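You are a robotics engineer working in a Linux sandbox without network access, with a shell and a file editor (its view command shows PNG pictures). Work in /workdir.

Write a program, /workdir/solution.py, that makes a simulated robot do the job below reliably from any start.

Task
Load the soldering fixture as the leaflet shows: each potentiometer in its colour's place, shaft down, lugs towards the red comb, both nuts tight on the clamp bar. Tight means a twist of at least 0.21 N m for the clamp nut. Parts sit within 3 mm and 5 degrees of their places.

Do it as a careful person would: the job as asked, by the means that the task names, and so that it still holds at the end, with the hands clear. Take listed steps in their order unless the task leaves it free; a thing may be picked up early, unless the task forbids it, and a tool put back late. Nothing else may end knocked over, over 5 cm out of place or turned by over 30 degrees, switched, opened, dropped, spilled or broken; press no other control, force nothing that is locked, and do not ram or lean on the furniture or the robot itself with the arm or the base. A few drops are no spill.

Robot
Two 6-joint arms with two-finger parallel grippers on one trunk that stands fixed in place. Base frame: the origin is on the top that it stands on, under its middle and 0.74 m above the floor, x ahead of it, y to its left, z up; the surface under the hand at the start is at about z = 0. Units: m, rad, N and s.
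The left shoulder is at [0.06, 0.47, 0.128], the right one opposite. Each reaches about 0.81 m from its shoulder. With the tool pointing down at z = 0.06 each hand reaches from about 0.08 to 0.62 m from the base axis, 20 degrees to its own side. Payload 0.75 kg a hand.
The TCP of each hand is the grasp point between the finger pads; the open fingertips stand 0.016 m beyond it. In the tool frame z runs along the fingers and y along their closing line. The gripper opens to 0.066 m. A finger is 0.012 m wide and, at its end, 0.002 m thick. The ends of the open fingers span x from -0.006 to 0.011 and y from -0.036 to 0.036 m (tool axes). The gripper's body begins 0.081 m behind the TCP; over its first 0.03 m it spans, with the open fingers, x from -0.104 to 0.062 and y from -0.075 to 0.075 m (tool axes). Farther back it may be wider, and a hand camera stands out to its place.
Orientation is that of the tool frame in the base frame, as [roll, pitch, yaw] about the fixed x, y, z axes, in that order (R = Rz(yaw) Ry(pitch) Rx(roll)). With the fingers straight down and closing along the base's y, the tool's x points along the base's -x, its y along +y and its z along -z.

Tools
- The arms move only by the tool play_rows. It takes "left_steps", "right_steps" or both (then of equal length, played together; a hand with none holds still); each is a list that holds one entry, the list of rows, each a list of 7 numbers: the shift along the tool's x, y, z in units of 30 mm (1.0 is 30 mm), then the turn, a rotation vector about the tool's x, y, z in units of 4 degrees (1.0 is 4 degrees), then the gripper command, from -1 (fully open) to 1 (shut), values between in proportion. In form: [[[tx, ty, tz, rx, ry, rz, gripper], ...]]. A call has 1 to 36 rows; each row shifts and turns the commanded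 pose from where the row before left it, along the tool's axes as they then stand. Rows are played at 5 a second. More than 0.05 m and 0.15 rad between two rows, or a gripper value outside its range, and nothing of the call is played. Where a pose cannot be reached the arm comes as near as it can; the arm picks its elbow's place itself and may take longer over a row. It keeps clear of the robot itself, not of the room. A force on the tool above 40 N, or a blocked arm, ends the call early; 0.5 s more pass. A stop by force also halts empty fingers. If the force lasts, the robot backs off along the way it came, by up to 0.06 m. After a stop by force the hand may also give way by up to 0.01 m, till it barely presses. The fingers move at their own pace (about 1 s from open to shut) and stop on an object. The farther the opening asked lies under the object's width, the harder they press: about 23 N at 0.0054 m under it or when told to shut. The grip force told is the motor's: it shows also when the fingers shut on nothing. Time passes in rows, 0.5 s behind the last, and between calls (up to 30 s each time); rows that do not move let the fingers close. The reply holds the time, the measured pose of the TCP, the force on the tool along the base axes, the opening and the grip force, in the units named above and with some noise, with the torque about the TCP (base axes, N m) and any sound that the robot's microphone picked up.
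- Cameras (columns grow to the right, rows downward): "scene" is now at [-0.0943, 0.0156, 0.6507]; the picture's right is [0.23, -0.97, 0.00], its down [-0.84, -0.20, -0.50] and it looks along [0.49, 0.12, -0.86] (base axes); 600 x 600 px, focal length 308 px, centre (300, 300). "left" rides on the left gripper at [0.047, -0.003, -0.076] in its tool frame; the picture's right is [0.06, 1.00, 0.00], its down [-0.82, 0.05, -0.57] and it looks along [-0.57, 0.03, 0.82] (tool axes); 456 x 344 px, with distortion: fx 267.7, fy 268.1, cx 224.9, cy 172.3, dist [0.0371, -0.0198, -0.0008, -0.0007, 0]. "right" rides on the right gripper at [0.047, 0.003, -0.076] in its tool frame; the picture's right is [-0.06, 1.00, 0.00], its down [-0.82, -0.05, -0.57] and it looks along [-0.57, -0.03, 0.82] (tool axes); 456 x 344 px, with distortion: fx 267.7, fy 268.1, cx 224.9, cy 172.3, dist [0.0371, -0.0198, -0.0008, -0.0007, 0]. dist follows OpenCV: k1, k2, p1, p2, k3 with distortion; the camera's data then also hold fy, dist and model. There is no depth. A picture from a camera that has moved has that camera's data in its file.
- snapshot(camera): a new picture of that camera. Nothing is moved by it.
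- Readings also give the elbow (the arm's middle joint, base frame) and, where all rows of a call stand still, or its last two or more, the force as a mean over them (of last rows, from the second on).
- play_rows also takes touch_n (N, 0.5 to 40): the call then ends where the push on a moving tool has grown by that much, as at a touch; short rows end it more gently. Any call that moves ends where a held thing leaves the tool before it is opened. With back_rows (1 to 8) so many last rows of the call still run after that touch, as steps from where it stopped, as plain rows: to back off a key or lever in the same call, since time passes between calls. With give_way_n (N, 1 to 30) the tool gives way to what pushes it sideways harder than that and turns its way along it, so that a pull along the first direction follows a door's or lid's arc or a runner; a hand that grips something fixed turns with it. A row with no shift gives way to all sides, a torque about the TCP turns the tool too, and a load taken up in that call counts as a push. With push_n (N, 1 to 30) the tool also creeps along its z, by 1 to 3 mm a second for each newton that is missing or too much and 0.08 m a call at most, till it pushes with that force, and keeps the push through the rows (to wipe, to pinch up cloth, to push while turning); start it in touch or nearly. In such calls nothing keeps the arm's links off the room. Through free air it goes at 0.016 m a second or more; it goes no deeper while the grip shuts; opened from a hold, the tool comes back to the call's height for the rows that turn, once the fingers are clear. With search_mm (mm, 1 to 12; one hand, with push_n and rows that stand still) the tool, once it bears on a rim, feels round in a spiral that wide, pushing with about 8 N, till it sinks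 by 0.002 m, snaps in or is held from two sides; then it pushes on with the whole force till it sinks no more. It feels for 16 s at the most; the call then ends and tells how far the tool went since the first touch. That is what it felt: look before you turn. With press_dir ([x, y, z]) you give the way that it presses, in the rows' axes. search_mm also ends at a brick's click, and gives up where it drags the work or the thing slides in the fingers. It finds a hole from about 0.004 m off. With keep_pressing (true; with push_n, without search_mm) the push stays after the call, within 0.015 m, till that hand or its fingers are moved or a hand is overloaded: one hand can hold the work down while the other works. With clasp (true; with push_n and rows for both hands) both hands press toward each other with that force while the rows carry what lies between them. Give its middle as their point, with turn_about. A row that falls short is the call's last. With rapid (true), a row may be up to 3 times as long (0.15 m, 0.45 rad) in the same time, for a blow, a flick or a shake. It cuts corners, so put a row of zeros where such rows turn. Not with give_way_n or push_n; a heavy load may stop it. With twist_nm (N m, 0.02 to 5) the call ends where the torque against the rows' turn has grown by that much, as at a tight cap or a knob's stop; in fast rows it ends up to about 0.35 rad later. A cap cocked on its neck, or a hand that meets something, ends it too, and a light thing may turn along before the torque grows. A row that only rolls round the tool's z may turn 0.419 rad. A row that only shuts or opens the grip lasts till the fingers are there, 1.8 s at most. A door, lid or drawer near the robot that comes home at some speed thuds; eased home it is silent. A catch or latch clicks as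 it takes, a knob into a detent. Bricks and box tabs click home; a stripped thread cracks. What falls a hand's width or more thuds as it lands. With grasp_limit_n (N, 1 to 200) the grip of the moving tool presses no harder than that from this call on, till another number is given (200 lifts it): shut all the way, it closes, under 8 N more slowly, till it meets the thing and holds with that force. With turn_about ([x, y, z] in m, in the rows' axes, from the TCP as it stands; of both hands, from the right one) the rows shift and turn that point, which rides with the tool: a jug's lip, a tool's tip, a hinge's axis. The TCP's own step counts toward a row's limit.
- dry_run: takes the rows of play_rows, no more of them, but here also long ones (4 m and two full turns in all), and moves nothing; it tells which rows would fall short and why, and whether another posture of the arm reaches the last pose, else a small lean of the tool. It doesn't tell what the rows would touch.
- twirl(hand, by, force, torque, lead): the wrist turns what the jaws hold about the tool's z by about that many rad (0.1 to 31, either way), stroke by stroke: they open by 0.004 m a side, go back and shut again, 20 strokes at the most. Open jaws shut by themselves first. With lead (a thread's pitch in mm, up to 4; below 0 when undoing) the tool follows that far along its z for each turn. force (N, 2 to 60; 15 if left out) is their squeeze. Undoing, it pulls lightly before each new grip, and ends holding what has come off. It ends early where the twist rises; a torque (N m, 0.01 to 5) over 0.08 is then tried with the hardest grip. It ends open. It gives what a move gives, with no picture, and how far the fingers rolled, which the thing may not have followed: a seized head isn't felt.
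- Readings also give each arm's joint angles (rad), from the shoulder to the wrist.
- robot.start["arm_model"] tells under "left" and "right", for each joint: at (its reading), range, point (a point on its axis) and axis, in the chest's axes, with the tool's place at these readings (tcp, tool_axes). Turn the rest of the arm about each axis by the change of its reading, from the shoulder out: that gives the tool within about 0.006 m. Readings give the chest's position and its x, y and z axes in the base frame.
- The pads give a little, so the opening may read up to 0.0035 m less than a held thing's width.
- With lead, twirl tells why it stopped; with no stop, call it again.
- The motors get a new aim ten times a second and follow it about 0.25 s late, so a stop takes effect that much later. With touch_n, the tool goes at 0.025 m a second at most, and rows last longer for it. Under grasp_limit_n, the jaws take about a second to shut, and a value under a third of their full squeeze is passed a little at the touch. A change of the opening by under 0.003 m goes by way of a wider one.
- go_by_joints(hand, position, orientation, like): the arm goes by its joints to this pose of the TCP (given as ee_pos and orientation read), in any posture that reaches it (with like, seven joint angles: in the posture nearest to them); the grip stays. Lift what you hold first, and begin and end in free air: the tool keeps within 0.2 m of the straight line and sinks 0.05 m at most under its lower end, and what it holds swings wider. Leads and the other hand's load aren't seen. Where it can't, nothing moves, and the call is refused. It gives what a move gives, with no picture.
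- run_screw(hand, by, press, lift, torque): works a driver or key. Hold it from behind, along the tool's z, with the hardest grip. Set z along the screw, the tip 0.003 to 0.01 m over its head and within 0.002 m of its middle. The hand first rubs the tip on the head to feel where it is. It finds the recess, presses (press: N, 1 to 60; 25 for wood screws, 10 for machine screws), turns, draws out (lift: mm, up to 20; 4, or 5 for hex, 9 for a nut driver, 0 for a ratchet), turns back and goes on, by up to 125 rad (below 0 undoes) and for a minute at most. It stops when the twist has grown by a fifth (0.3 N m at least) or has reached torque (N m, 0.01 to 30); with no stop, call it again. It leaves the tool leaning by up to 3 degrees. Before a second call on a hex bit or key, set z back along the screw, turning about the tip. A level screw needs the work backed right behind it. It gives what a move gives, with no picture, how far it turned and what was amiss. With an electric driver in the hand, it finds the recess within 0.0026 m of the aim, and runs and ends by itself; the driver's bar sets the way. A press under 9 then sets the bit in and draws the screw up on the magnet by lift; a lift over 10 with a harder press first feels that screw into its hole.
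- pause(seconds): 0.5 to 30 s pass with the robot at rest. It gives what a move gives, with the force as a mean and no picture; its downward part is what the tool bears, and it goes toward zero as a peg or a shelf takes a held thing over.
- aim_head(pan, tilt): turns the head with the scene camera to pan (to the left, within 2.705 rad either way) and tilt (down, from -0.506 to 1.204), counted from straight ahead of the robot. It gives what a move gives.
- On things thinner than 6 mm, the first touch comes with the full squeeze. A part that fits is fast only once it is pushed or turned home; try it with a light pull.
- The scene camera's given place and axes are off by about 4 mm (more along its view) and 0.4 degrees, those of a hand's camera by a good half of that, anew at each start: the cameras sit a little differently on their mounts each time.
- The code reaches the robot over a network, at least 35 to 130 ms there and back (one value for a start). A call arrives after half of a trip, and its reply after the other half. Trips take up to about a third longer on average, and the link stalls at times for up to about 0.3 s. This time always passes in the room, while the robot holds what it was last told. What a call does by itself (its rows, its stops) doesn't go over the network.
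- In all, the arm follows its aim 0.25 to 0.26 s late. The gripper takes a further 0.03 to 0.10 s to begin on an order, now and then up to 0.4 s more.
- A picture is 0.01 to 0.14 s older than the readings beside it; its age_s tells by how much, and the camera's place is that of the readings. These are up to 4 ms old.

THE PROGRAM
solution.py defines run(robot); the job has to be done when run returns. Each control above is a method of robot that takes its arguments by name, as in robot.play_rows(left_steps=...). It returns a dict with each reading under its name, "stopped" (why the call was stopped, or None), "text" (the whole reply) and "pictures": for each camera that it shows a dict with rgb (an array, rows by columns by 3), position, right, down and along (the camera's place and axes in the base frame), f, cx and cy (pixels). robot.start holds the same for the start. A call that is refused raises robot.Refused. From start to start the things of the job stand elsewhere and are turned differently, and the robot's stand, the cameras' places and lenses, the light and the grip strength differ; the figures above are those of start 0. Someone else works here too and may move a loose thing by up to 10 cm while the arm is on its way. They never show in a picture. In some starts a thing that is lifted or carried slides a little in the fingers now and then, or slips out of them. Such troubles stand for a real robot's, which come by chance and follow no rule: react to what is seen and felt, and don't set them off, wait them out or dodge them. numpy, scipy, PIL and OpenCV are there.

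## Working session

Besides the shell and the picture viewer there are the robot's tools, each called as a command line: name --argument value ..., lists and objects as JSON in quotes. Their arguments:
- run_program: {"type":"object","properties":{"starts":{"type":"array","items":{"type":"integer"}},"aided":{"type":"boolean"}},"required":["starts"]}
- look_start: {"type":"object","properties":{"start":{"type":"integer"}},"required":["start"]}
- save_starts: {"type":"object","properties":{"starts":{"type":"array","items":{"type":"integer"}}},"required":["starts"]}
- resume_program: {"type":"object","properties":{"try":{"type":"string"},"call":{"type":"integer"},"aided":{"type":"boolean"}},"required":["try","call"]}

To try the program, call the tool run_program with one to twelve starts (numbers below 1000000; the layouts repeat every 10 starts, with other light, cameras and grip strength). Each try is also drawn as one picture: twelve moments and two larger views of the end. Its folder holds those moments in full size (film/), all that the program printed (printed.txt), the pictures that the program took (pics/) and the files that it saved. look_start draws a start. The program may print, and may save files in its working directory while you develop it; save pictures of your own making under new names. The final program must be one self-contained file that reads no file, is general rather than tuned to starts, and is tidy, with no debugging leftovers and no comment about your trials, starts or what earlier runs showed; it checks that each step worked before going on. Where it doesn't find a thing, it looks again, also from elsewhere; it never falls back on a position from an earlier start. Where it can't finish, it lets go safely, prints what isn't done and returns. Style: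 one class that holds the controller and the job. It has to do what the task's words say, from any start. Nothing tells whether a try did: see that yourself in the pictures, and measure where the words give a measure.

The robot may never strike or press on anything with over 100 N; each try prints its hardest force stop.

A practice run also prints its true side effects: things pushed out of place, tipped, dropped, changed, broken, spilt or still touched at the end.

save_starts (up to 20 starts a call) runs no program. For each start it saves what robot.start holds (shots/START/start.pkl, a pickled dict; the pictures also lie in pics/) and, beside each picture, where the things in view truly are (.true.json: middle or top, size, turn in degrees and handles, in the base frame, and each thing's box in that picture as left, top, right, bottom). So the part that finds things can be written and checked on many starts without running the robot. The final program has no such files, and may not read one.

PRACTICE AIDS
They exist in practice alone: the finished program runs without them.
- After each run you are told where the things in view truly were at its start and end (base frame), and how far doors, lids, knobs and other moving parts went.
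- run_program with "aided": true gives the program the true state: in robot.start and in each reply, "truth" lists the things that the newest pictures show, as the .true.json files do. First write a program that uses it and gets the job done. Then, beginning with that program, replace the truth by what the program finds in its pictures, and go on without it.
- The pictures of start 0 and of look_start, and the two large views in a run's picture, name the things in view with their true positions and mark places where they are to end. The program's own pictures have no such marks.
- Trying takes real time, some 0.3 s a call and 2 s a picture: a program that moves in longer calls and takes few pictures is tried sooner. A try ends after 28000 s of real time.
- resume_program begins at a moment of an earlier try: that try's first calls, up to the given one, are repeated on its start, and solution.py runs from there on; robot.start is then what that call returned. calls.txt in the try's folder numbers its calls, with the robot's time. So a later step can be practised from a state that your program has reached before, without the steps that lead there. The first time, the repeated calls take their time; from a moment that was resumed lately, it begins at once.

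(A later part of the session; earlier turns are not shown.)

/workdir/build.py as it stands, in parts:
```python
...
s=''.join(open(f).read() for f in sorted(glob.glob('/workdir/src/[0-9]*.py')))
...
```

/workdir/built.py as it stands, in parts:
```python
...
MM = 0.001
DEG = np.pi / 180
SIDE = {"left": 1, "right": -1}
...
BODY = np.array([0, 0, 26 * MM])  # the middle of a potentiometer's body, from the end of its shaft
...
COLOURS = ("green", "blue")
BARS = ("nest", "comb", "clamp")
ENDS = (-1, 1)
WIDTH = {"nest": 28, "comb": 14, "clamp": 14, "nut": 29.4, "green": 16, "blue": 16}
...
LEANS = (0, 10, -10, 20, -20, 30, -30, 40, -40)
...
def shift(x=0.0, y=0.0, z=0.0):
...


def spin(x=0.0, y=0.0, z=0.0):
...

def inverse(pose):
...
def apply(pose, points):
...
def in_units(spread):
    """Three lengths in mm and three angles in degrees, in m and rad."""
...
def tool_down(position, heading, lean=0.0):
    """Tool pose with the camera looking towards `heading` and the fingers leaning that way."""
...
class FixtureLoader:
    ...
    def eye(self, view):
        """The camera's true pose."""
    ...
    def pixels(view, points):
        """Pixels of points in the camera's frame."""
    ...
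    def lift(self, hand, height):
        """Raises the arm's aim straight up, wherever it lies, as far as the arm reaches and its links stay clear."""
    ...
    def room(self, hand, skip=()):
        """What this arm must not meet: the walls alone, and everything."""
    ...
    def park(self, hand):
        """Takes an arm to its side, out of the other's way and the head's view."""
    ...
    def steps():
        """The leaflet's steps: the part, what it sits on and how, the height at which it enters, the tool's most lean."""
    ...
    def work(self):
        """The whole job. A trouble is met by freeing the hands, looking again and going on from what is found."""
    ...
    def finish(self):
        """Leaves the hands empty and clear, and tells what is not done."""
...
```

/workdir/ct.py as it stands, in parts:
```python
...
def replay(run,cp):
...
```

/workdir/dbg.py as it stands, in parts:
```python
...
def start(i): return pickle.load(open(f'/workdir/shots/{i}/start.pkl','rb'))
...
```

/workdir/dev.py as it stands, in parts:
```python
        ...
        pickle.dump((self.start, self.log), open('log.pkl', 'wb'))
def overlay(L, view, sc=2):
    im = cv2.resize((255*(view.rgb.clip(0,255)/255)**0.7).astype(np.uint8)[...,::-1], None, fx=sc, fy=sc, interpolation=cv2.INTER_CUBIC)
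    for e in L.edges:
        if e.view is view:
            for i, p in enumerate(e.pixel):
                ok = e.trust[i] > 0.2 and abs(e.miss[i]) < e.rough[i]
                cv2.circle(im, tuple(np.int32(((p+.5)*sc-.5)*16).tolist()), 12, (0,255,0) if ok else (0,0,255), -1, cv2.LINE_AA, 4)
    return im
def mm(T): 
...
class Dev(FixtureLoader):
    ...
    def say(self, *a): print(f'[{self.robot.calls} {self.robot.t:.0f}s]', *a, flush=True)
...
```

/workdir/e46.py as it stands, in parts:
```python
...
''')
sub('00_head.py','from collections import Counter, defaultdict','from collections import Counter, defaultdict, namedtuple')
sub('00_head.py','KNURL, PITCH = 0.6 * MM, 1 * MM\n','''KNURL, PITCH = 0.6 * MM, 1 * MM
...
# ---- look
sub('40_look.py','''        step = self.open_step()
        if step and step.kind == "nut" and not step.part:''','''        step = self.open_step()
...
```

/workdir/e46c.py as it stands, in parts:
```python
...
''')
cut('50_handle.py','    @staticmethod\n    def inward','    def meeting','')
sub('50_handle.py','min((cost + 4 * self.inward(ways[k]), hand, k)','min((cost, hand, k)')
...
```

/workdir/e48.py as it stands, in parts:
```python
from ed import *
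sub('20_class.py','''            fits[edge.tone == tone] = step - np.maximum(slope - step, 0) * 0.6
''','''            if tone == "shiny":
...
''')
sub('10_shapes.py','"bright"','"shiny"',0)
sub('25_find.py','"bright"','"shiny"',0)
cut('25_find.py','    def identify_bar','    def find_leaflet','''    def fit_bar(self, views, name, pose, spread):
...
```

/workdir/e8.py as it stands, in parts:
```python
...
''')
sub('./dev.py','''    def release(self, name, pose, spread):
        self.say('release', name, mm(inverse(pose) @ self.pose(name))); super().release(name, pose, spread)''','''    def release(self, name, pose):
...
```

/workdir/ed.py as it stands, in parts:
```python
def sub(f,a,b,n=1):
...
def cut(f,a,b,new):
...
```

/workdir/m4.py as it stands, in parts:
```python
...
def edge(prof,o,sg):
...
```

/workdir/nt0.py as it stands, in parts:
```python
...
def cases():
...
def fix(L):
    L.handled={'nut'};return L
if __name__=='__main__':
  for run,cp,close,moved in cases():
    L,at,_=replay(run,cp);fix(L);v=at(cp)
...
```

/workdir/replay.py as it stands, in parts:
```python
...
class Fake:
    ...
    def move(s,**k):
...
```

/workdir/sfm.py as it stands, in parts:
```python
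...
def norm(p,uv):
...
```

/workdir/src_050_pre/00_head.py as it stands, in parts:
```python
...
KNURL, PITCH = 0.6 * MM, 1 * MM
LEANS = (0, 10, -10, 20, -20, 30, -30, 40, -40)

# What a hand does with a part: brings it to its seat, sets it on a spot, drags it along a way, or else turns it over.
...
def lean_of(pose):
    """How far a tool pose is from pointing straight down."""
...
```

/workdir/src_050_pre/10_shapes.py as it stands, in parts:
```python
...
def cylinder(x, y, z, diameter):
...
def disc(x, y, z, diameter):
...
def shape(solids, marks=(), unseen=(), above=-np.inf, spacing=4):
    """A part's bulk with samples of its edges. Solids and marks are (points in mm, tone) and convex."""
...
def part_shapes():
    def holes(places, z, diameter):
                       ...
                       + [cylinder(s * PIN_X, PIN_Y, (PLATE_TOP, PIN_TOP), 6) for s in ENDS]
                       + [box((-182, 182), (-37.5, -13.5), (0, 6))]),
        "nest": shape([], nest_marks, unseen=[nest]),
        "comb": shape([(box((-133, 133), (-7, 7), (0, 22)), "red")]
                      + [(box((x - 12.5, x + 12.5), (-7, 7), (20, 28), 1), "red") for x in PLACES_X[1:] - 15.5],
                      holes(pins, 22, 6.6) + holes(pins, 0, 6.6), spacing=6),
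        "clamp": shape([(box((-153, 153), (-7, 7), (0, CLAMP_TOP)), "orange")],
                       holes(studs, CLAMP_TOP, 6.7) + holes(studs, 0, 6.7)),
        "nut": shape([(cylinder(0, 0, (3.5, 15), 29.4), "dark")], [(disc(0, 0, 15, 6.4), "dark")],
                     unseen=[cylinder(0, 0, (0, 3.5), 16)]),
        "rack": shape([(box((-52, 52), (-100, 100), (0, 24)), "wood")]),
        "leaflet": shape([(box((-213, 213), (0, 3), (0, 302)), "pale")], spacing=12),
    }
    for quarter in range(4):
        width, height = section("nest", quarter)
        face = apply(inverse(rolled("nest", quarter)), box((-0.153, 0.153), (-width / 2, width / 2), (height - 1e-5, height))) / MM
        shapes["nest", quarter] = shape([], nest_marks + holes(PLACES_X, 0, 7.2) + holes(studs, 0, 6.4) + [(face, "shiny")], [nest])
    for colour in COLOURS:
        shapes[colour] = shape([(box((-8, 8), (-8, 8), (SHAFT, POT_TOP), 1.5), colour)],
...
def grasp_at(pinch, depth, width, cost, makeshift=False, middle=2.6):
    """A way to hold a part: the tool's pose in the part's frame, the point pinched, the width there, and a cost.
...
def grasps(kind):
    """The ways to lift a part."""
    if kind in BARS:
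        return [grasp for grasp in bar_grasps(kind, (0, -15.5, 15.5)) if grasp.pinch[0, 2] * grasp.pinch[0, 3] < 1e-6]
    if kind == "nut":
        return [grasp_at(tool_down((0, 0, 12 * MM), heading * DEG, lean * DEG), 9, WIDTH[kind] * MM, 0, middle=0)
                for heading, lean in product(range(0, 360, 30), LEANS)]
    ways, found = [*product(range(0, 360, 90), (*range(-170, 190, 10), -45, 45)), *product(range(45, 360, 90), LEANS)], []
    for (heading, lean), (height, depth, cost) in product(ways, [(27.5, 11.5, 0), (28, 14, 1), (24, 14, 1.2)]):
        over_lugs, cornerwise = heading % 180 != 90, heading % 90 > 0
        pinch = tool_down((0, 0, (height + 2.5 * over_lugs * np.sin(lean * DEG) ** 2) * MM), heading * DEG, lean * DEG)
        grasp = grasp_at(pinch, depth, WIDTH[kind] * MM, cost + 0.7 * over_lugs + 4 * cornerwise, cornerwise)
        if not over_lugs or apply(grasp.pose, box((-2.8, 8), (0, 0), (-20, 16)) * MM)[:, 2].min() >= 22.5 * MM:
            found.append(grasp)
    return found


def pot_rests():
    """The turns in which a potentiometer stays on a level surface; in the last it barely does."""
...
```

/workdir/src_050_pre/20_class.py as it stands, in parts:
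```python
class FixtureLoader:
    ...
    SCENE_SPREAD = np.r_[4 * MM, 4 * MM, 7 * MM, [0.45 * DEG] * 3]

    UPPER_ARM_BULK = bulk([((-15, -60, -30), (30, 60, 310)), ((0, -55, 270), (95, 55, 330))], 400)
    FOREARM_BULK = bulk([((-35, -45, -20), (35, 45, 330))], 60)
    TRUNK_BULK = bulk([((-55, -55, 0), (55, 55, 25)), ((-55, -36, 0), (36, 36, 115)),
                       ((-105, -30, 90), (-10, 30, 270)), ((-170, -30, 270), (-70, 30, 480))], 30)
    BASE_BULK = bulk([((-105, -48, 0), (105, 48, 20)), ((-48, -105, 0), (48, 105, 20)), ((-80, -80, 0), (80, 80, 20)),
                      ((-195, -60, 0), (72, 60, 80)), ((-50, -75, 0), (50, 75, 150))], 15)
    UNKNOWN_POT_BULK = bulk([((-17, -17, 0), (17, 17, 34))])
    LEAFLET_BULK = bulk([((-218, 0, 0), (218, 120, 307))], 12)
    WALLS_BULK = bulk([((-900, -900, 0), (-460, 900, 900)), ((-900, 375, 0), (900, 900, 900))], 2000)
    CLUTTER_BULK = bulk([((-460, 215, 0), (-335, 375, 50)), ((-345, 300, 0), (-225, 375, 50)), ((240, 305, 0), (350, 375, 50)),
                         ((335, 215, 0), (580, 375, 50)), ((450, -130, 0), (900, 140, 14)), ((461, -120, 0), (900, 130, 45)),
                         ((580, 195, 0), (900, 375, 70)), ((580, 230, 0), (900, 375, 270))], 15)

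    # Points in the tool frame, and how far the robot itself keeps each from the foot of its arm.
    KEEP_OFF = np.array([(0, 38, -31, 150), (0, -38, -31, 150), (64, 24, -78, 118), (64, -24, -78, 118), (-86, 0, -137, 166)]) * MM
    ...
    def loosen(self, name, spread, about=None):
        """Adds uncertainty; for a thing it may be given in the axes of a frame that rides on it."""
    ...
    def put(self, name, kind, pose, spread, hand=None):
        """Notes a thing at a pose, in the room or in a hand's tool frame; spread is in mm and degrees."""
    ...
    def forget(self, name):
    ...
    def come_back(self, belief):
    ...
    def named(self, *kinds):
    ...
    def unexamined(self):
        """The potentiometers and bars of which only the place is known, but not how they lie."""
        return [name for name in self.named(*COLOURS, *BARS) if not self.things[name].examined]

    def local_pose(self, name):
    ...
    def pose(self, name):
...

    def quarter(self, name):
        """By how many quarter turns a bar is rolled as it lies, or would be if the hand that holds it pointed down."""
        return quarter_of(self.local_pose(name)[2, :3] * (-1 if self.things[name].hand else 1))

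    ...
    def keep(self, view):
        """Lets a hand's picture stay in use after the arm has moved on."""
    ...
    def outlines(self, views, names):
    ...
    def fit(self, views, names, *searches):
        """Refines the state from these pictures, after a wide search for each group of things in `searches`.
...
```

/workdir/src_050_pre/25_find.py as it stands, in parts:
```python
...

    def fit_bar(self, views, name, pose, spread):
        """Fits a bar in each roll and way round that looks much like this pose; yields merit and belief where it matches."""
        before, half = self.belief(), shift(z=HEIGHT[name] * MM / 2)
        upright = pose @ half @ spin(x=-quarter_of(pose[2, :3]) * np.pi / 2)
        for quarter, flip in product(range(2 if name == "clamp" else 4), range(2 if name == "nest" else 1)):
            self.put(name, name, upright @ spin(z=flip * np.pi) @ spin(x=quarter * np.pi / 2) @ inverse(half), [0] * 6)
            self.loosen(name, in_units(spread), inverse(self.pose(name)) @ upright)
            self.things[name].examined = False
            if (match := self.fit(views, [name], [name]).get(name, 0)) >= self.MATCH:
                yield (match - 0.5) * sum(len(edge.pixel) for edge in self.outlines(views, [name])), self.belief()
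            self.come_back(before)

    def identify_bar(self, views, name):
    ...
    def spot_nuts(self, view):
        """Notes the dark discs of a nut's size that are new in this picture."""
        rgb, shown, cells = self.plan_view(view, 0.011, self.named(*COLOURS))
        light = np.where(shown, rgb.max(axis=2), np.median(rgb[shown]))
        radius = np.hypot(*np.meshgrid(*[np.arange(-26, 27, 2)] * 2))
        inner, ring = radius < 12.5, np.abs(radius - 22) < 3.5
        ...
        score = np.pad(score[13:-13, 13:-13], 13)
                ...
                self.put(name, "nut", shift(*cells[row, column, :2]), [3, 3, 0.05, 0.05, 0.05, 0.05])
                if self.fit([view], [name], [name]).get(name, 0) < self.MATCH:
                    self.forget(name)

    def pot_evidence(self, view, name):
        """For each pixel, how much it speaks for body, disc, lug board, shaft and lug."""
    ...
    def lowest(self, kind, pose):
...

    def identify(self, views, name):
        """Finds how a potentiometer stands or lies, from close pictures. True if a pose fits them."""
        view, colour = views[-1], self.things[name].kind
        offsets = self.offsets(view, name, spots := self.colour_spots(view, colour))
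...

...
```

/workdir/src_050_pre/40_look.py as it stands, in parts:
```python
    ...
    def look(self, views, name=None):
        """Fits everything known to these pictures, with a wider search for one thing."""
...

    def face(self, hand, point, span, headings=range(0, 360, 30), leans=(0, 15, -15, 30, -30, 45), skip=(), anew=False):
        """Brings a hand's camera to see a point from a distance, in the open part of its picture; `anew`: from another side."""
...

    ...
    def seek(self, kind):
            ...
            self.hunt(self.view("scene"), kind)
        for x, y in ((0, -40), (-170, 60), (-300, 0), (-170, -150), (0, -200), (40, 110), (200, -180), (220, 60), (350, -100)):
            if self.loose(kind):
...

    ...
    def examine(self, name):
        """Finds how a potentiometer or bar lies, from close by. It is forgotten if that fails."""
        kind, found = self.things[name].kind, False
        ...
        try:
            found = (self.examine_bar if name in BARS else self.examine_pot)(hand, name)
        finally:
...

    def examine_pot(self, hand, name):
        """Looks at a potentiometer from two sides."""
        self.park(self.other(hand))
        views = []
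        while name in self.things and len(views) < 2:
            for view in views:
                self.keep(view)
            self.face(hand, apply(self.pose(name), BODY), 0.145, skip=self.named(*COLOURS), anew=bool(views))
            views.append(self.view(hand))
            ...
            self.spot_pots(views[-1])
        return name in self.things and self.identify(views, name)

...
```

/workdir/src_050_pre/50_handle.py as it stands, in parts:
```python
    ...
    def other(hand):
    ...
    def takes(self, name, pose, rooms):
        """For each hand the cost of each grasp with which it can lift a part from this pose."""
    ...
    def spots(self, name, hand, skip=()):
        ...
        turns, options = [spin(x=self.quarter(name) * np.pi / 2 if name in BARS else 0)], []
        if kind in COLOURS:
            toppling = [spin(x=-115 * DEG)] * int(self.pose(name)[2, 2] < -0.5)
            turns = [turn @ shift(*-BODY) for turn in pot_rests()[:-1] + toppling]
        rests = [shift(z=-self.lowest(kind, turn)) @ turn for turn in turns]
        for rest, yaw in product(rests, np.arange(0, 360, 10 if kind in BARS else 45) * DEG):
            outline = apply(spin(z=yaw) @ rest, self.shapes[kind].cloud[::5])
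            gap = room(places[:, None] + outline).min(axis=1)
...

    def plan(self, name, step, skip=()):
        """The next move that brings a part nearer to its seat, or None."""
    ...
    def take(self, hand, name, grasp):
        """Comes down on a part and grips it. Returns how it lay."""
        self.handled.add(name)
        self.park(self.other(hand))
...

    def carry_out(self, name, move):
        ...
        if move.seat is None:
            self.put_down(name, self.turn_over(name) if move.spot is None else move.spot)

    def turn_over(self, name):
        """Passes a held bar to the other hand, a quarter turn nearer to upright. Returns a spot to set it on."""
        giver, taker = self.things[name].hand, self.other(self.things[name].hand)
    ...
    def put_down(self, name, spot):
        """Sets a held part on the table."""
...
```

View /workdir/tmp.jpg

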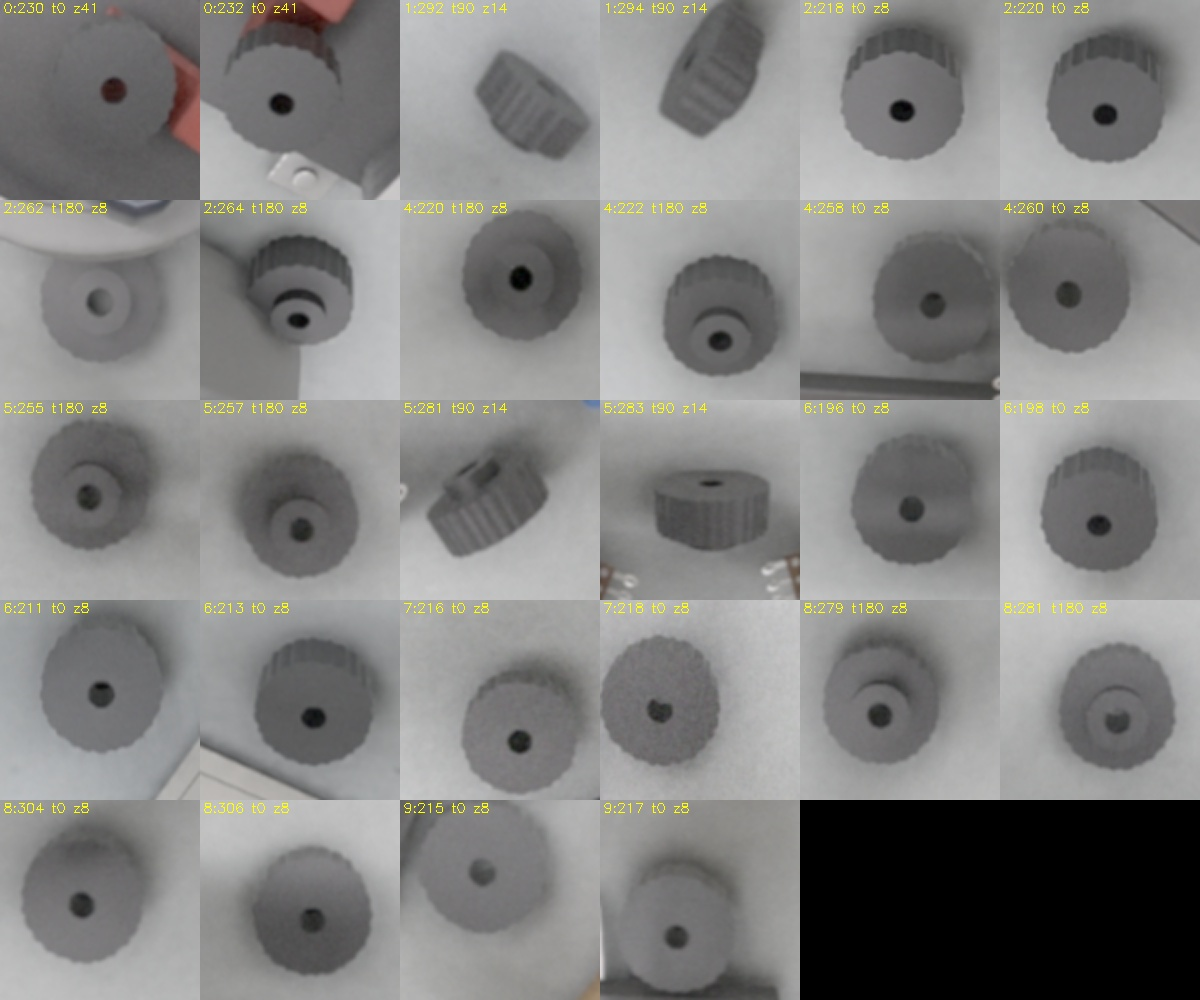

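```bash
cd /workdir && cat > e50.py <<'EOF'
from ed import *
sub('10_shapes.py','''        "nut": shape([(cylinder(0, 0, (3.5, 15), 29.4), "dark")], [(disc(0, 0, 15, 6.4), "dark")],
                     unseen=[cylinder(0, 0, (0, 3.5), 16)]),
''','''        "nut": shape([(cylinder(0, 0, (3.5, 15), 29.4), "dark"), (cylinder(0, 0, (0, 3.5), 16), "dark")],
                     holes([0], 15, 6.4) + holes([0], 0, 6.4)),
''')
sub('10_shapes.py','''        return [grasp_at(tool_down((0, 0, 12 * MM), heading * DEG, lean * DEG), 9, WIDTH[kind] * MM, 0, middle=0)
                for heading, lean in product(range(0, 360, 30), LEANS)]
''','''        found = [grasp_at(tool_down((0, 0, 12 * MM), heading * DEG, lean * DEG), 9, WIDTH[kind] * MM, 0, middle=0)
                 for heading, lean in product(range(0, 360, 30), LEANS)]
        for heading, lean, (height, side) in product(range(0, 360, 45), range(35, 56, 5), product((9.5, 6), ENDS)):
            pinch = tool_down((0, 0, height * MM), heading * DEG, side * (lean + 90 * (height < 7)) * DEG)
            found.append(grasp_at(pinch, 13.5, WIDTH[kind] * MM, 4, True))
        return found
''')
sub('20_class.py','''        """The potentiometers and bars of which only the place is known, but not how they lie."""
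        return [name for name in self.named(*COLOURS, *BARS) if not self.things[name].examined]
''','''        """The parts of which only the place is known, but not how they lie."""
        return [name for name in self.named(*WIDTH) if not self.things[name].examined]
''')
sub('20_class.py','UNKNOWN_POT_BULK','VAGUE_BULK',0)
sub('25_find.py','''            if (match := self.fit(views, [name], [name]).get(name, 0)) >= self.MATCH:
                yield (match - 0.5) * sum(len(edge.pixel) for edge in self.outlines(views, [name])), self.belief()
            self.come_back(before)
''','''            if merit := self.merit(views, name):
                yield merit, self.belief()
            self.come_back(before)
''')
sub('25_find.py','''    def fit_bar(self''','''    def merit(self, views, name):
        """Fits a thing and tells how much of the pictures it explains; nothing if it does not match."""
        match = self.fit(views, [name], [name]).get(name, 0)
        return (match >= self.MATCH) * (match - 0.5) * sum(len(edge.pixel) for edge in self.outlines(views, [name]))

    def fit_bar(self''')
sub('25_find.py','''        """Notes the dark discs of a nut's size that are new in this picture."""''','''        """Notes the dark patches of a nut's size that are new in this picture; once a nut has been carried, they may lie in any way."""''')
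sub('25_find.py','''                if self.fit([view], [name], [name]).get(name, 0) < self.MATCH:
                    self.forget(name)

''','''                if "nut" in self.handled:
                    self.things[name].examined = False
                elif not self.merit([view], name):
                    self.forget(name)

    def identify_nut(self, views, name):
        """Finds whether a nut is upright, upside down or on its rim, from close pictures. True if a pose fits them."""
        place, before, options = self.middle(name)[:2], self.belief(), []
        for tilt, yaw in [(0, 0), (180, self.random.uniform(0, 45)), *product([90], range(0, 360, 30))]:
            rest = spin(z=yaw * DEG) @ spin(x=tilt * DEG) @ shift(z=-9 * MM)
            self.put(name, "nut", shift(*place, -self.lowest("nut", rest)) @ rest, [0] * 6)
            self.loosen(name, in_units([6, 6, 0.3, 0.3, 0.3, 12 * (tilt == 90)]), inverse(rest))
            options.append((self.merit(views, name), self.belief()))
            self.come_back(before)
        self.options = [round(option[0]) for option in options]
        merit, belief = max(options, key=lambda option: option[0])
        self.come_back(belief)
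        return merit > 0

''')
sub('20_class.py','''    def quarter(self, name):''','''    def middle(self, name):
        """The middle of a part's main body."""
        return apply(self.pose(name), self.shapes[self.things[name].kind].boxes[0].mean(axis=0))

    def quarter(self, name):''')
sub('25_find.py','def identify(self','def identify_pot(self')
sub('./dev.py','''    def identify(self, views, name):
        r = super().identify(views, name); self.say('identify', name, r, mm(self.pose(name))); return r
''','''    def identify_pot(self, views, name):
        r = super().identify_pot(views, name); self.say('identify', name, r, mm(self.pose(name))); return r
    def identify_nut(self, views, name):
        r = super().identify_nut(views, name); self.say('identify', name, r, self.middle(name)*1e3, 'axis', self.pose(name)[:3, 2], getattr(self, 'options', '')); return r
''')
sub('40_look.py','''"""Finds how a potentiometer or bar lies''','''"""Finds how a part lies''')
sub('40_look.py','else self.examine_pot)','else self.examine_small)')
sub('40_look.py','''    def examine_pot(self, hand, name):
        """Looks at a potentiometer from two sides."""
        self.park(self.other(hand))
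        views = []
''','''    def examine_small(self, hand, name):
        """Looks at a potentiometer or nut from two sides."""
        self.park(self.other(hand))
        views, identify = [], self.identify_nut if self.things[name].kind == "nut" else self.identify_pot
''')
sub('40_look.py','''apply(self.pose(name), BODY), 0.145, skip=self.named(*COLOURS), anew''','''self.middle(name), 0.145, skip=[name, *self.named(*COLOURS)], anew''')
sub('40_look.py','self.identify(views, name)','identify(views, name)')
sub('50_handle.py','self.handled.add(name)','self.handled.add(self.things[name].kind)')
sub('50_handle.py','''            turns = [turn @ shift(*-BODY) for turn in pot_rests()[:-1] + toppling]
''','''            turns = [turn @ shift(*-BODY) for turn in pot_rests()[:-1] + toppling]
        if kind == "nut" and self.pose(name)[2, 2] < -0.5:
            turns += [spin(x=np.pi / 2) @ spin(z=yaw * DEG) for yaw in range(0, 360, 45)]
''')
sub('50_handle.py','''        if kind in COLOURS:
            best = min(''','''        if name not in BARS:
            best = min(''')
EOF
python e50.py && cat > nt2.py <<'EOF'
exec(open('nt0.py').read().split("if __name__=='__main__':\n  for run,cp,close")[0])
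rng=np.random.default_rng(0)
for i,(run,cp,close,moved) in enumerate(cases()):
    if not moved or len(close)<2 or i%2!=int(sys.argv[1]): continue
    c,y,t=moved[0]
    L,at,_=replay(run,cp);fix(L);v=at(cp)
    for n in L.named('nut'): L.forget(n)
    L.spot_nuts(v)
    names=L.named('nut');d=[np.linalg.norm(L.middle(n)[:2]-c[:2]) for n in names]
    got=names[np.argmin(d)] if d and min(d)<0.03 else None
    if not got: got='nut 99';L.put(got,'nut',shift(*np.array(c[:2])+0.004),[3,3,0,0,0,0]);L.things[got].examined=False
    views=[]
    for k in close:
        for v in views: L.keep(v)
        views.append(at(k));L.look(views[-1:])
    t0=time.time();r=L.identify_nut(views,got)
    print(run[9:],cp,'tilt',t,'spots',len(names),got,round(min(d+[1])*1e3),r,'->',round(np.arccos(L.pose(got)[2,2].clip(-1,1))/DEG),((L.middle(got)-c)*1e3).round(),L.options,round(time.time()-t0),flush=True)
EOF
(OMP_NUM_THREADS=1 python nt2.py 0 > a0.txt 2>&1 & OMP_NUM_THREADS=1 python nt2.py 1 > a1.txt 2>&1; wait); cat a0.txt a1.txt
```

```text
2 215 tilt 0 spots 2 nut 12 4 True -> 0 [1. 2. 1.] [93, 65, 0, 0, 0, 0, 0, 0, 0, 0, 0, 0, 0, 0] 1
4 217 tilt 180 spots 2 nut 15 6 True -> 180 [-2.  8. -2.] [95, 108, 0, 0, 0, 0, 0, 0, 0, 0, 0, 0, 0, 0] 1
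5 252 tilt 180 spots 2 nut 12 9 True -> 180 [-2. -3. -2.] [54, 80, 0, 0, 0, 0, 0, 0, 0, 0, 0, 0, 0, 0] 1
6 193 tilt 0 spots 2 nut 13 3 True -> 0 [-0.  3.  1.] [88, 72, 0, 0, 0, 0, 0, 0, 0, 0, 0, 0, 0, 0] 1
7 213 tilt 0 spots 2 nut 13 7 True -> 0 [10.  1.  1.] [84, 77, 0, 0, 0, 0, 0, 0, 0, 0, 0, 0, 0, 0] 1
8 276 tilt 180 spots 2 nut 12 6 True -> 180 [-4. -3. -2.] [90, 103, 0, 0, 0, 0, 0, 0, 0, 0, 0, 0, 0, 0] 1
9 212 tilt 0 spots 2 nut 12 14 False -> 0 [-10. -10.   1.] [0, 0, 0, 0, 0, 0, 0, 0, 0, 0, 0, 0, 0, 0] 1
0 227 tilt 0 spots 1 nut 99 178 False -> 0 [  4.   4. -32.] [0, 0, 0, 0, 0, 0, 0, 0, 0, 0, 0, 0, 0, 0] 1
1 289 tilt 90 spots 2 nut 15 7 True -> 91 [-2.  7.  0.] [0, 0, 0, 0, 0, 0, 0, 0, 0, 0, 92, 91, 91, 0] 1
2 259 tilt 180 spots 1 nut 99 341 True -> 0 [-0.  2.  1.] [36, 36, 0, 0, 0, 0, 0, 0, 0, 0, 0, 0, 0, 0] 1
4 255 tilt 0 spots 2 nut 16 9 True -> 0 [-1.  8.  1.] [78, 37, 0, 0, 0, 0, 0, 0, 0, 0, 0, 0, 0, 0] 1
5 278 tilt 90 spots 2 nut 13 2 True -> 90 [-1. -3.  1.] [0, 0, 0, 0, 79, 82, 82, 0, 0, 0, 22, 13, 17, 0] 1
6 208 tilt 0 spots 2 nut 13 4 True -> 0 [-0.  4.  1.] [81, 67, 0, 0, 0, 0, 0, 0, 0, 0, 0, 0, 0, 0] 1
8 301 tilt 0 spots 2 nut 13 6 True -> 0 [-3. -3.  1.] [84, 74, 0, 0, 0, 0, 0, 0, 0, 0, 0, 0, 0, 0] 1
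```

```bash
cd /workdir && cat > nt3.py <<'EOF'
exec(open('nt0.py').read().split("if __name__=='__main__':\n  for run,cp,close")[0])
exec('def overlay'+open('dev.py').read().split('def overlay')[1].split('def mm')[0])
ims=[]
for run,cp,close,moved in cases():
    if (run[9:],cp) not in (('9',212),('7',213),('2',259)): continue
    c,y,t=moved[0]
    L,at,_=replay(run,cp);fix(L);v=at(cp)
    for n in L.named('nut'): L.forget(n)
    L.spot_nuts(v)
    names=L.named('nut');d=[np.linalg.norm(L.middle(n)[:2]-c[:2]) for n in names]
    got=names[np.argmin(d)] if d and min(d)<0.03 else None
    if not got: got='nut 99';L.put(got,'nut',shift(*np.array(c[:2])+0.004),[3,3,0,0,0,0]);L.things[got].examined=False
    views=[]
    for k in close:
        for v in views: L.keep(v)
        views.append(at(k));L.look(views[-1:])
    place=L.middle(got)[:2];b=L.belief()
    for tilt in (0,180):
        rest=spin(x=tilt*DEG)@shift(z=-9*MM);L.put(got,'nut',shift(*place,-L.lowest('nut',rest))@rest,[0]*6);L.loosen(got,in_units([6,6,.3,.3,.3,0]),inverse(rest))
        print(run,tilt,L.fit(views,[got],[got]),[len(e.pixel) for e in L.edges])
        for v in views:
            p=L.pixels(v,apply(inverse(L.eye(v)),L.middle(got)))
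            ims.append(cv2.getRectSubPix(overlay(L,v,3),(300,300),tuple(p*3)))
        L.come_back(b)
cv2.imwrite('tmp.jpg',np.vstack([np.hstack(ims[i:i+4]) for i in range(0,len(ims),4)]))
EOF
python nt3.py
```

```text
048_start2 0 {'nut 99': np.float64(1.0)} [34, 38]
048_start2 180 {'nut 99': np.float64(1.0)} [35, 38]
048_start7 0 {'nut 13': np.float64(0.874439461883408)} [108, 115]
048_start7 180 {'nut 13': np.float64(0.8268398268398268)} [115, 116]
048_start9 0 {'nut 12': np.float64(0.4576271186440678)} [119, 117]
048_start9 180 {'nut 12': np.float64(0.20909090909090908)} [109, 111]
```

View /workdir/tmp.jpg

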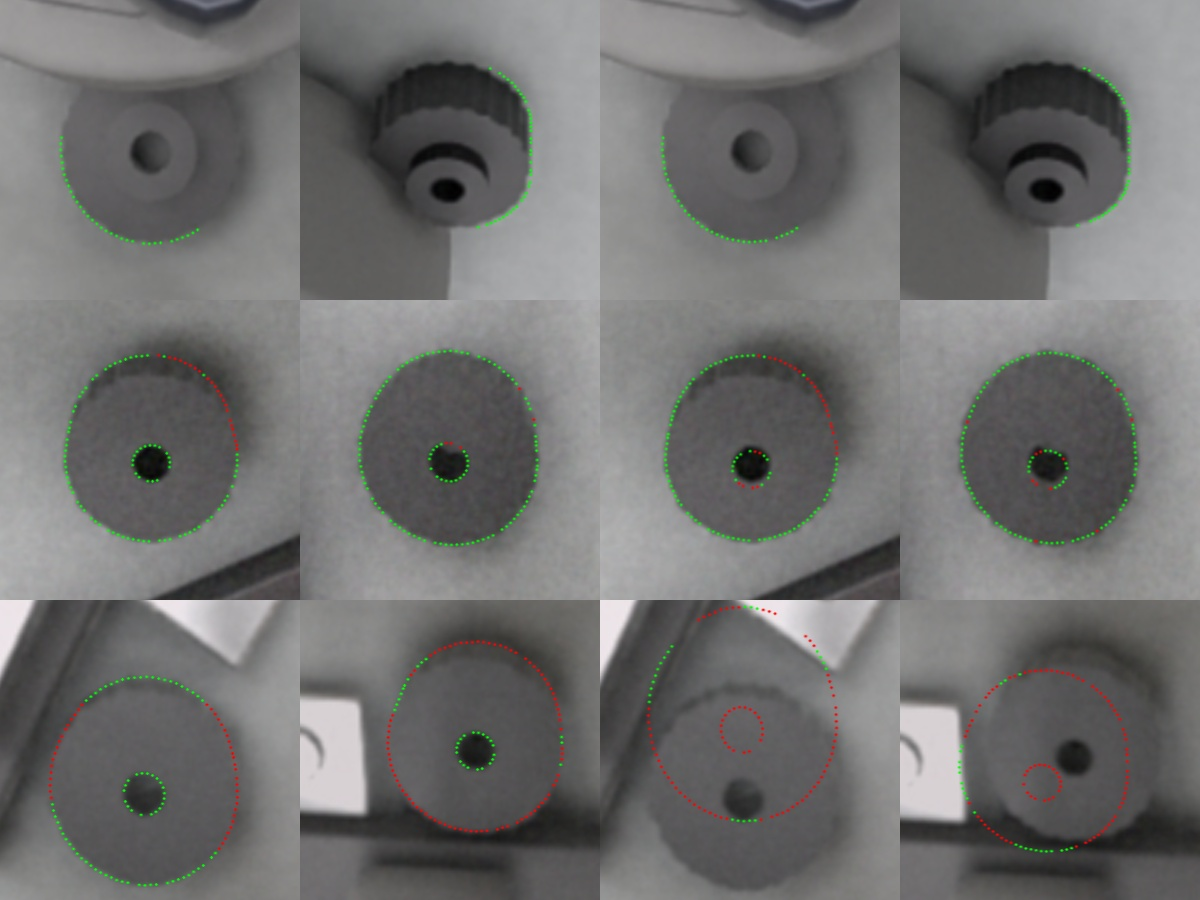

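```bash
cd /workdir && cat > e51.py <<'EOF'
from ed import *
sub('00_head.py','''LEANS = (0, 10, -10, 20, -20, 30, -30, 40, -40)
''','''LEANS, VIEW_LEANS = (0, 10, -10, 20, -20, 30, -30, 40, -40), (0, 15, -15, 30, -30, 45)
''')
sub('40_look.py','leans=(0, 15, -15, 30, -30, 45)','leans=VIEW_LEANS')
sub('40_look.py','''        """Looks at a potentiometer or nut from two sides."""
        self.park(self.other(hand))
        views, identify = [], self.identify_nut if self.things[name].kind == "nut" else self.identify_pot
''','''        """Looks at a potentiometer or nut from two sides; only a slanting view shows which way up a nut is."""
        self.park(self.other(hand))
        identify, leans = (self.identify_nut, VIEW_LEANS[::-1]) if self.things[name].kind == "nut" else (self.identify_pot, VIEW_LEANS)
        views = []
''')
sub('40_look.py','0.145, skip=[name,','0.145, leans=leans, skip=[name,')
sub('50_handle.py','''            self.put_down(name, self.turn_over(name) if move.spot is None else move.spot)
''','''            self.put_down(name, self.turn_over(name) if move.spot is None else move.spot)
        if kind == "nut" and move.grasp.makeshift:
            self.things[name].examined = False
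''')
sub('40_look.py','(0, -200), (40, 110)','(40, -230), (40, 110)')
EOF
python e51.py && cat > drop5.py <<'EOF'
RESUME=None
def experiment(L):
    rng=np.random.default_rng(int(abs(L.robot.start['pictures']['scene']['position'][0])*1e6))
    L.todo=L.todo[:1]+[s for s in L.todo if s.kind=='nut'];Dev.inspect=lambda *k:[]
    Dev.run_down=lambda self,step: self.lift('left',0.028)
    L.faults={'nut':list(rng.uniform(1.5,5.5,3))}
    print('wall',time.strftime('%X'),L.faults)
    try: L.work()
    except (RuntimeError, L.robot.Refused) as e: print('trouble:',e)
    L.finish();print('wall',time.strftime('%X'))
EOF
python build.py dev.py drop5.py && cat > nt4.py <<'EOF'
exec(open('nt0.py').read().split("if __name__=='__main__':\n  for run,cp,close")[0])
for run,cp,close,moved in cases():
    if (run[9:],cp) not in (('4',217),('1',289),('8',276)): continue
    c,y,t=moved[0]
    L,at,_=replay(run,cp);fix(L);v=at(cp)
    for n in L.named('nut'): L.forget(n)
    L.spot_nuts(v)
    names=L.named('nut');got=names[np.argmin([np.linalg.norm(L.middle(n)[:2]-c[:2]) for n in names])]
    views=[]
    for k in close:
        for v in views: L.keep(v)
        views.append(at(k));L.look(views[-1:])
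    L.identify_nut(views,got);step=[s for s in L.steps() if s.kind=='nut'][0]
    for _ in range(4):
        t0=time.time();m=L.plan(got,step)
        print(run,cp,mm(L.pose(got)),'->',m and (m.hand,round(lean_of(m.grasp.pose)/DEG),'seat' if m.seat is not None else mm(m.spot)),round(time.time()-t0,1))
        if not m or m.seat is not None: break
        L.put(got,'nut',m.spot,[1]*6)
EOF
python nt4.py
```

```text
048_start1 289 414.3 41.9 14.4 68.6 -71.4 -70.6 -> None 0.2
048_start4 217 106.7 311.6 15.3 179.4 12.7 -0.3 -> ('left', 140, '146.0 170.0 20.8 -90.0 90.0 127.3') 1.3
048_start4 217 146.0 170.0 20.8 -90.0 90.0 127.3 -> ('left', 40, '146.0 170.0 0.0 0.0 0.0 180.0') 0.9
048_start4 217 146.0 170.0 0.0 0.0 0.0 180.0 -> ('left', 0, 'seat') 0.6
048_start8 276 -13.7 196.8 15.1 -179.8 -3.4 -0.2 -> ('right', 135, '170.0 -106.0 20.8 90.0 90.0 127.3') 3.3
048_start8 276 170.0 -106.0 20.8 90.0 90.0 127.3 -> None 1.3
```

```bash
cd /workdir && cat > e52.py <<'EOF'
from ed import *
sub('10_shapes.py','product(range(0, 360, 45), range(35, 56, 5)','product(range(0, 360, 90), range(35, 56, 5)')
sub('50_handle.py','for yaw in range(0, 360, 45)]','for yaw in range(0, 360, 90)]')
sub('25_find.py','self.random.uniform(0, 45)','self.random.uniform(0, 90)')
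EOF
python e52.py; cat >> nt4.py <<'EOF'
    if not m:
        rooms = {hand: L.room(hand, [got, *SIDE]) for hand in SIDE};tk=L.takes(got,L.pose(got),rooms);w=grasps('nut')
        print({h:[(round(lean_of(w[k].pose)/DEG),round(c,1)) for k,c in tk[h].items()] for h in SIDE}, {n:(L.pose(n)[:3,3]*1e3).round() for n in L.things if np.linalg.norm((L.pose(n)-L.pose(got))[:3,3])<0.13})
EOF
python nt4.py
```

```text
048_start1 289 414.3 41.9 14.4 68.6 -71.4 -70.6 -> None 0.2
{'left': [], 'right': []} {'nut 15': array([414.,  42.,  14.]), 'nut 16': array([362., 136.,   0.])}
048_start4 217 106.7 311.6 15.3 178.1 25.4 -0.3 -> ('left', 140, '134.0 170.0 14.7 84.9 35.2 35.2') 0.9
048_start4 217 134.0 170.0 14.7 84.9 35.2 35.2 -> ('left', 40, '146.0 170.0 0.0 0.0 0.0 180.0') 1.8
048_start4 217 146.0 170.0 0.0 0.0 0.0 180.0 -> ('left', 0, 'seat') 0.5
048_start8 276 -13.8 196.8 15.1 -179.7 -6.7 -0.3 -> ('left', 145, '50.0 134.0 14.7 35.2 84.9 -35.2') 0.7
048_start8 276 50.0 134.0 14.7 35.2 84.9 -35.2 -> ('left', 40, '50.0 146.0 0.0 -0.0 -0.0 -135.0') 1.4
048_start8 276 50.0 146.0 0.0 -0.0 -0.0 -135.0 -> ('left', 0, 'seat') 0.6
```

```bash
cd /workdir && cat > e53.py <<'EOF'
from ed import *
cut('10_shapes.py','''        for heading, lean, (height, side) in product(''','''        return found
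    ways''','''        for heading, lean, side in product(range(0, 360, 90), range(35, 146, 5), ENDS):
            pinch = tool_down((0, 0, (9.5 if lean < 120 else 6) * MM), heading * DEG, side * lean * DEG)
            found.append(grasp_at(pinch, 13.5, WIDTH[kind] * MM, 4, True))
''')
sub('50_handle.py','if kind == "nut" and self.pose(name)[2, 2] < -0.5:','if kind == "nut" and self.pose(name)[2, 2] < 0.5:')
EOF
python e53.py; python nt4.py; python build.py dev.py drop5.py
```

```text
048_start1 289 414.3 41.9 14.4 68.6 -71.4 -70.6 -> ('left', 90, '146.0 146.0 14.7 41.8 -100.8 -100.8') 2.9
048_start1 289 146.0 146.0 14.7 41.8 -100.8 -100.8 -> ('left', 40, '134.0 170.0 0.0 0.0 0.0 180.0') 1.3
048_start1 289 134.0 170.0 0.0 0.0 0.0 180.0 -> ('left', 0, 'seat') 0.6
048_start4 217 106.7 311.6 15.3 178.1 25.4 -0.3 -> ('left', 140, '182.0 182.0 14.7 0.0 127.3 127.3') 1.3
048_start4 217 182.0 182.0 14.7 0.0 127.3 127.3 -> ('left', 90, '194.0 182.0 14.7 69.3 -69.3 -69.3') 6.2
048_start4 217 194.0 182.0 14.7 69.3 -69.3 -69.3 -> ('left', 40, '158.0 170.0 0.0 0.0 0.0 180.0') 1.0
048_start4 217 158.0 170.0 0.0 0.0 0.0 180.0 -> ('left', 0, 'seat') 0.5
048_start8 276 -13.8 196.8 15.1 -179.7 -6.7 -0.3 -> ('left', 145, '50.0 134.0 14.7 35.2 84.9 -35.2') 0.9
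048_start8 276 50.0 134.0 14.7 35.2 84.9 -35.2 -> ('right', 40, '134.0 -94.0 0.0 0.0 0.0 180.0') 1.8
048_start8 276 134.0 -94.0 0.0 0.0 0.0 180.0 -> ('left', 0, 'seat') 0.7
```

```bash
cd /workdir && python - <<'EOF'
from ed import *
sub('10_shapes.py','range(35, 146, 5), ENDS)','(*range(35, 56, 5), 90, *range(125, 146, 5)), ENDS)')
EOF
python build.py dev.py drop5.py; python nt4.py | cut -c1-120
```

```text
048_start1 289 414.3 41.9 14.4 68.6 -71.4 -70.6 -> ('left', 90, '146.0 158.0 14.7 69.3 -69.3 -69.3') 1.1
048_start1 289 146.0 158.0 14.7 69.3 -69.3 -69.3 -> ('left', 90, '134.0 170.0 14.7 84.9 35.2 35.2') 1.9
048_start1 289 134.0 170.0 14.7 84.9 35.2 35.2 -> ('right', 55, '146.0 -22.0 14.7 69.3 69.3 69.3') 2.1
048_start1 289 146.0 -22.0 14.7 69.3 69.3 69.3 -> ('left', 40, '134.0 158.0 0.0 0.0 0.0 180.0') 2.1
048_start4 217 106.7 311.6 15.3 178.1 25.4 -0.3 -> ('left', 140, '134.0 170.0 14.7 84.9 35.2 35.2') 0.8
048_start4 217 134.0 170.0 14.7 84.9 35.2 35.2 -> ('left', 40, '170.0 182.0 0.0 0.0 0.0 90.0') 1.8
048_start4 217 170.0 182.0 0.0 0.0 0.0 90.0 -> ('left', 0, 'seat') 0.6
048_start8 276 -13.8 196.8 15.1 -179.7 -6.7 -0.3 -> ('left', 145, '50.0 134.0 14.7 35.2 84.9 -35.2') 0.8
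048_start8 276 50.0 134.0 14.7 35.2 84.9 -35.2 -> ('right', 40, '146.0 -94.0 0.0 0.0 0.0 180.0') 1.5
048_start8 276 146.0 -94.0 0.0 0.0 0.0 180.0 -> ('left', 0, 'seat') 0.7
```

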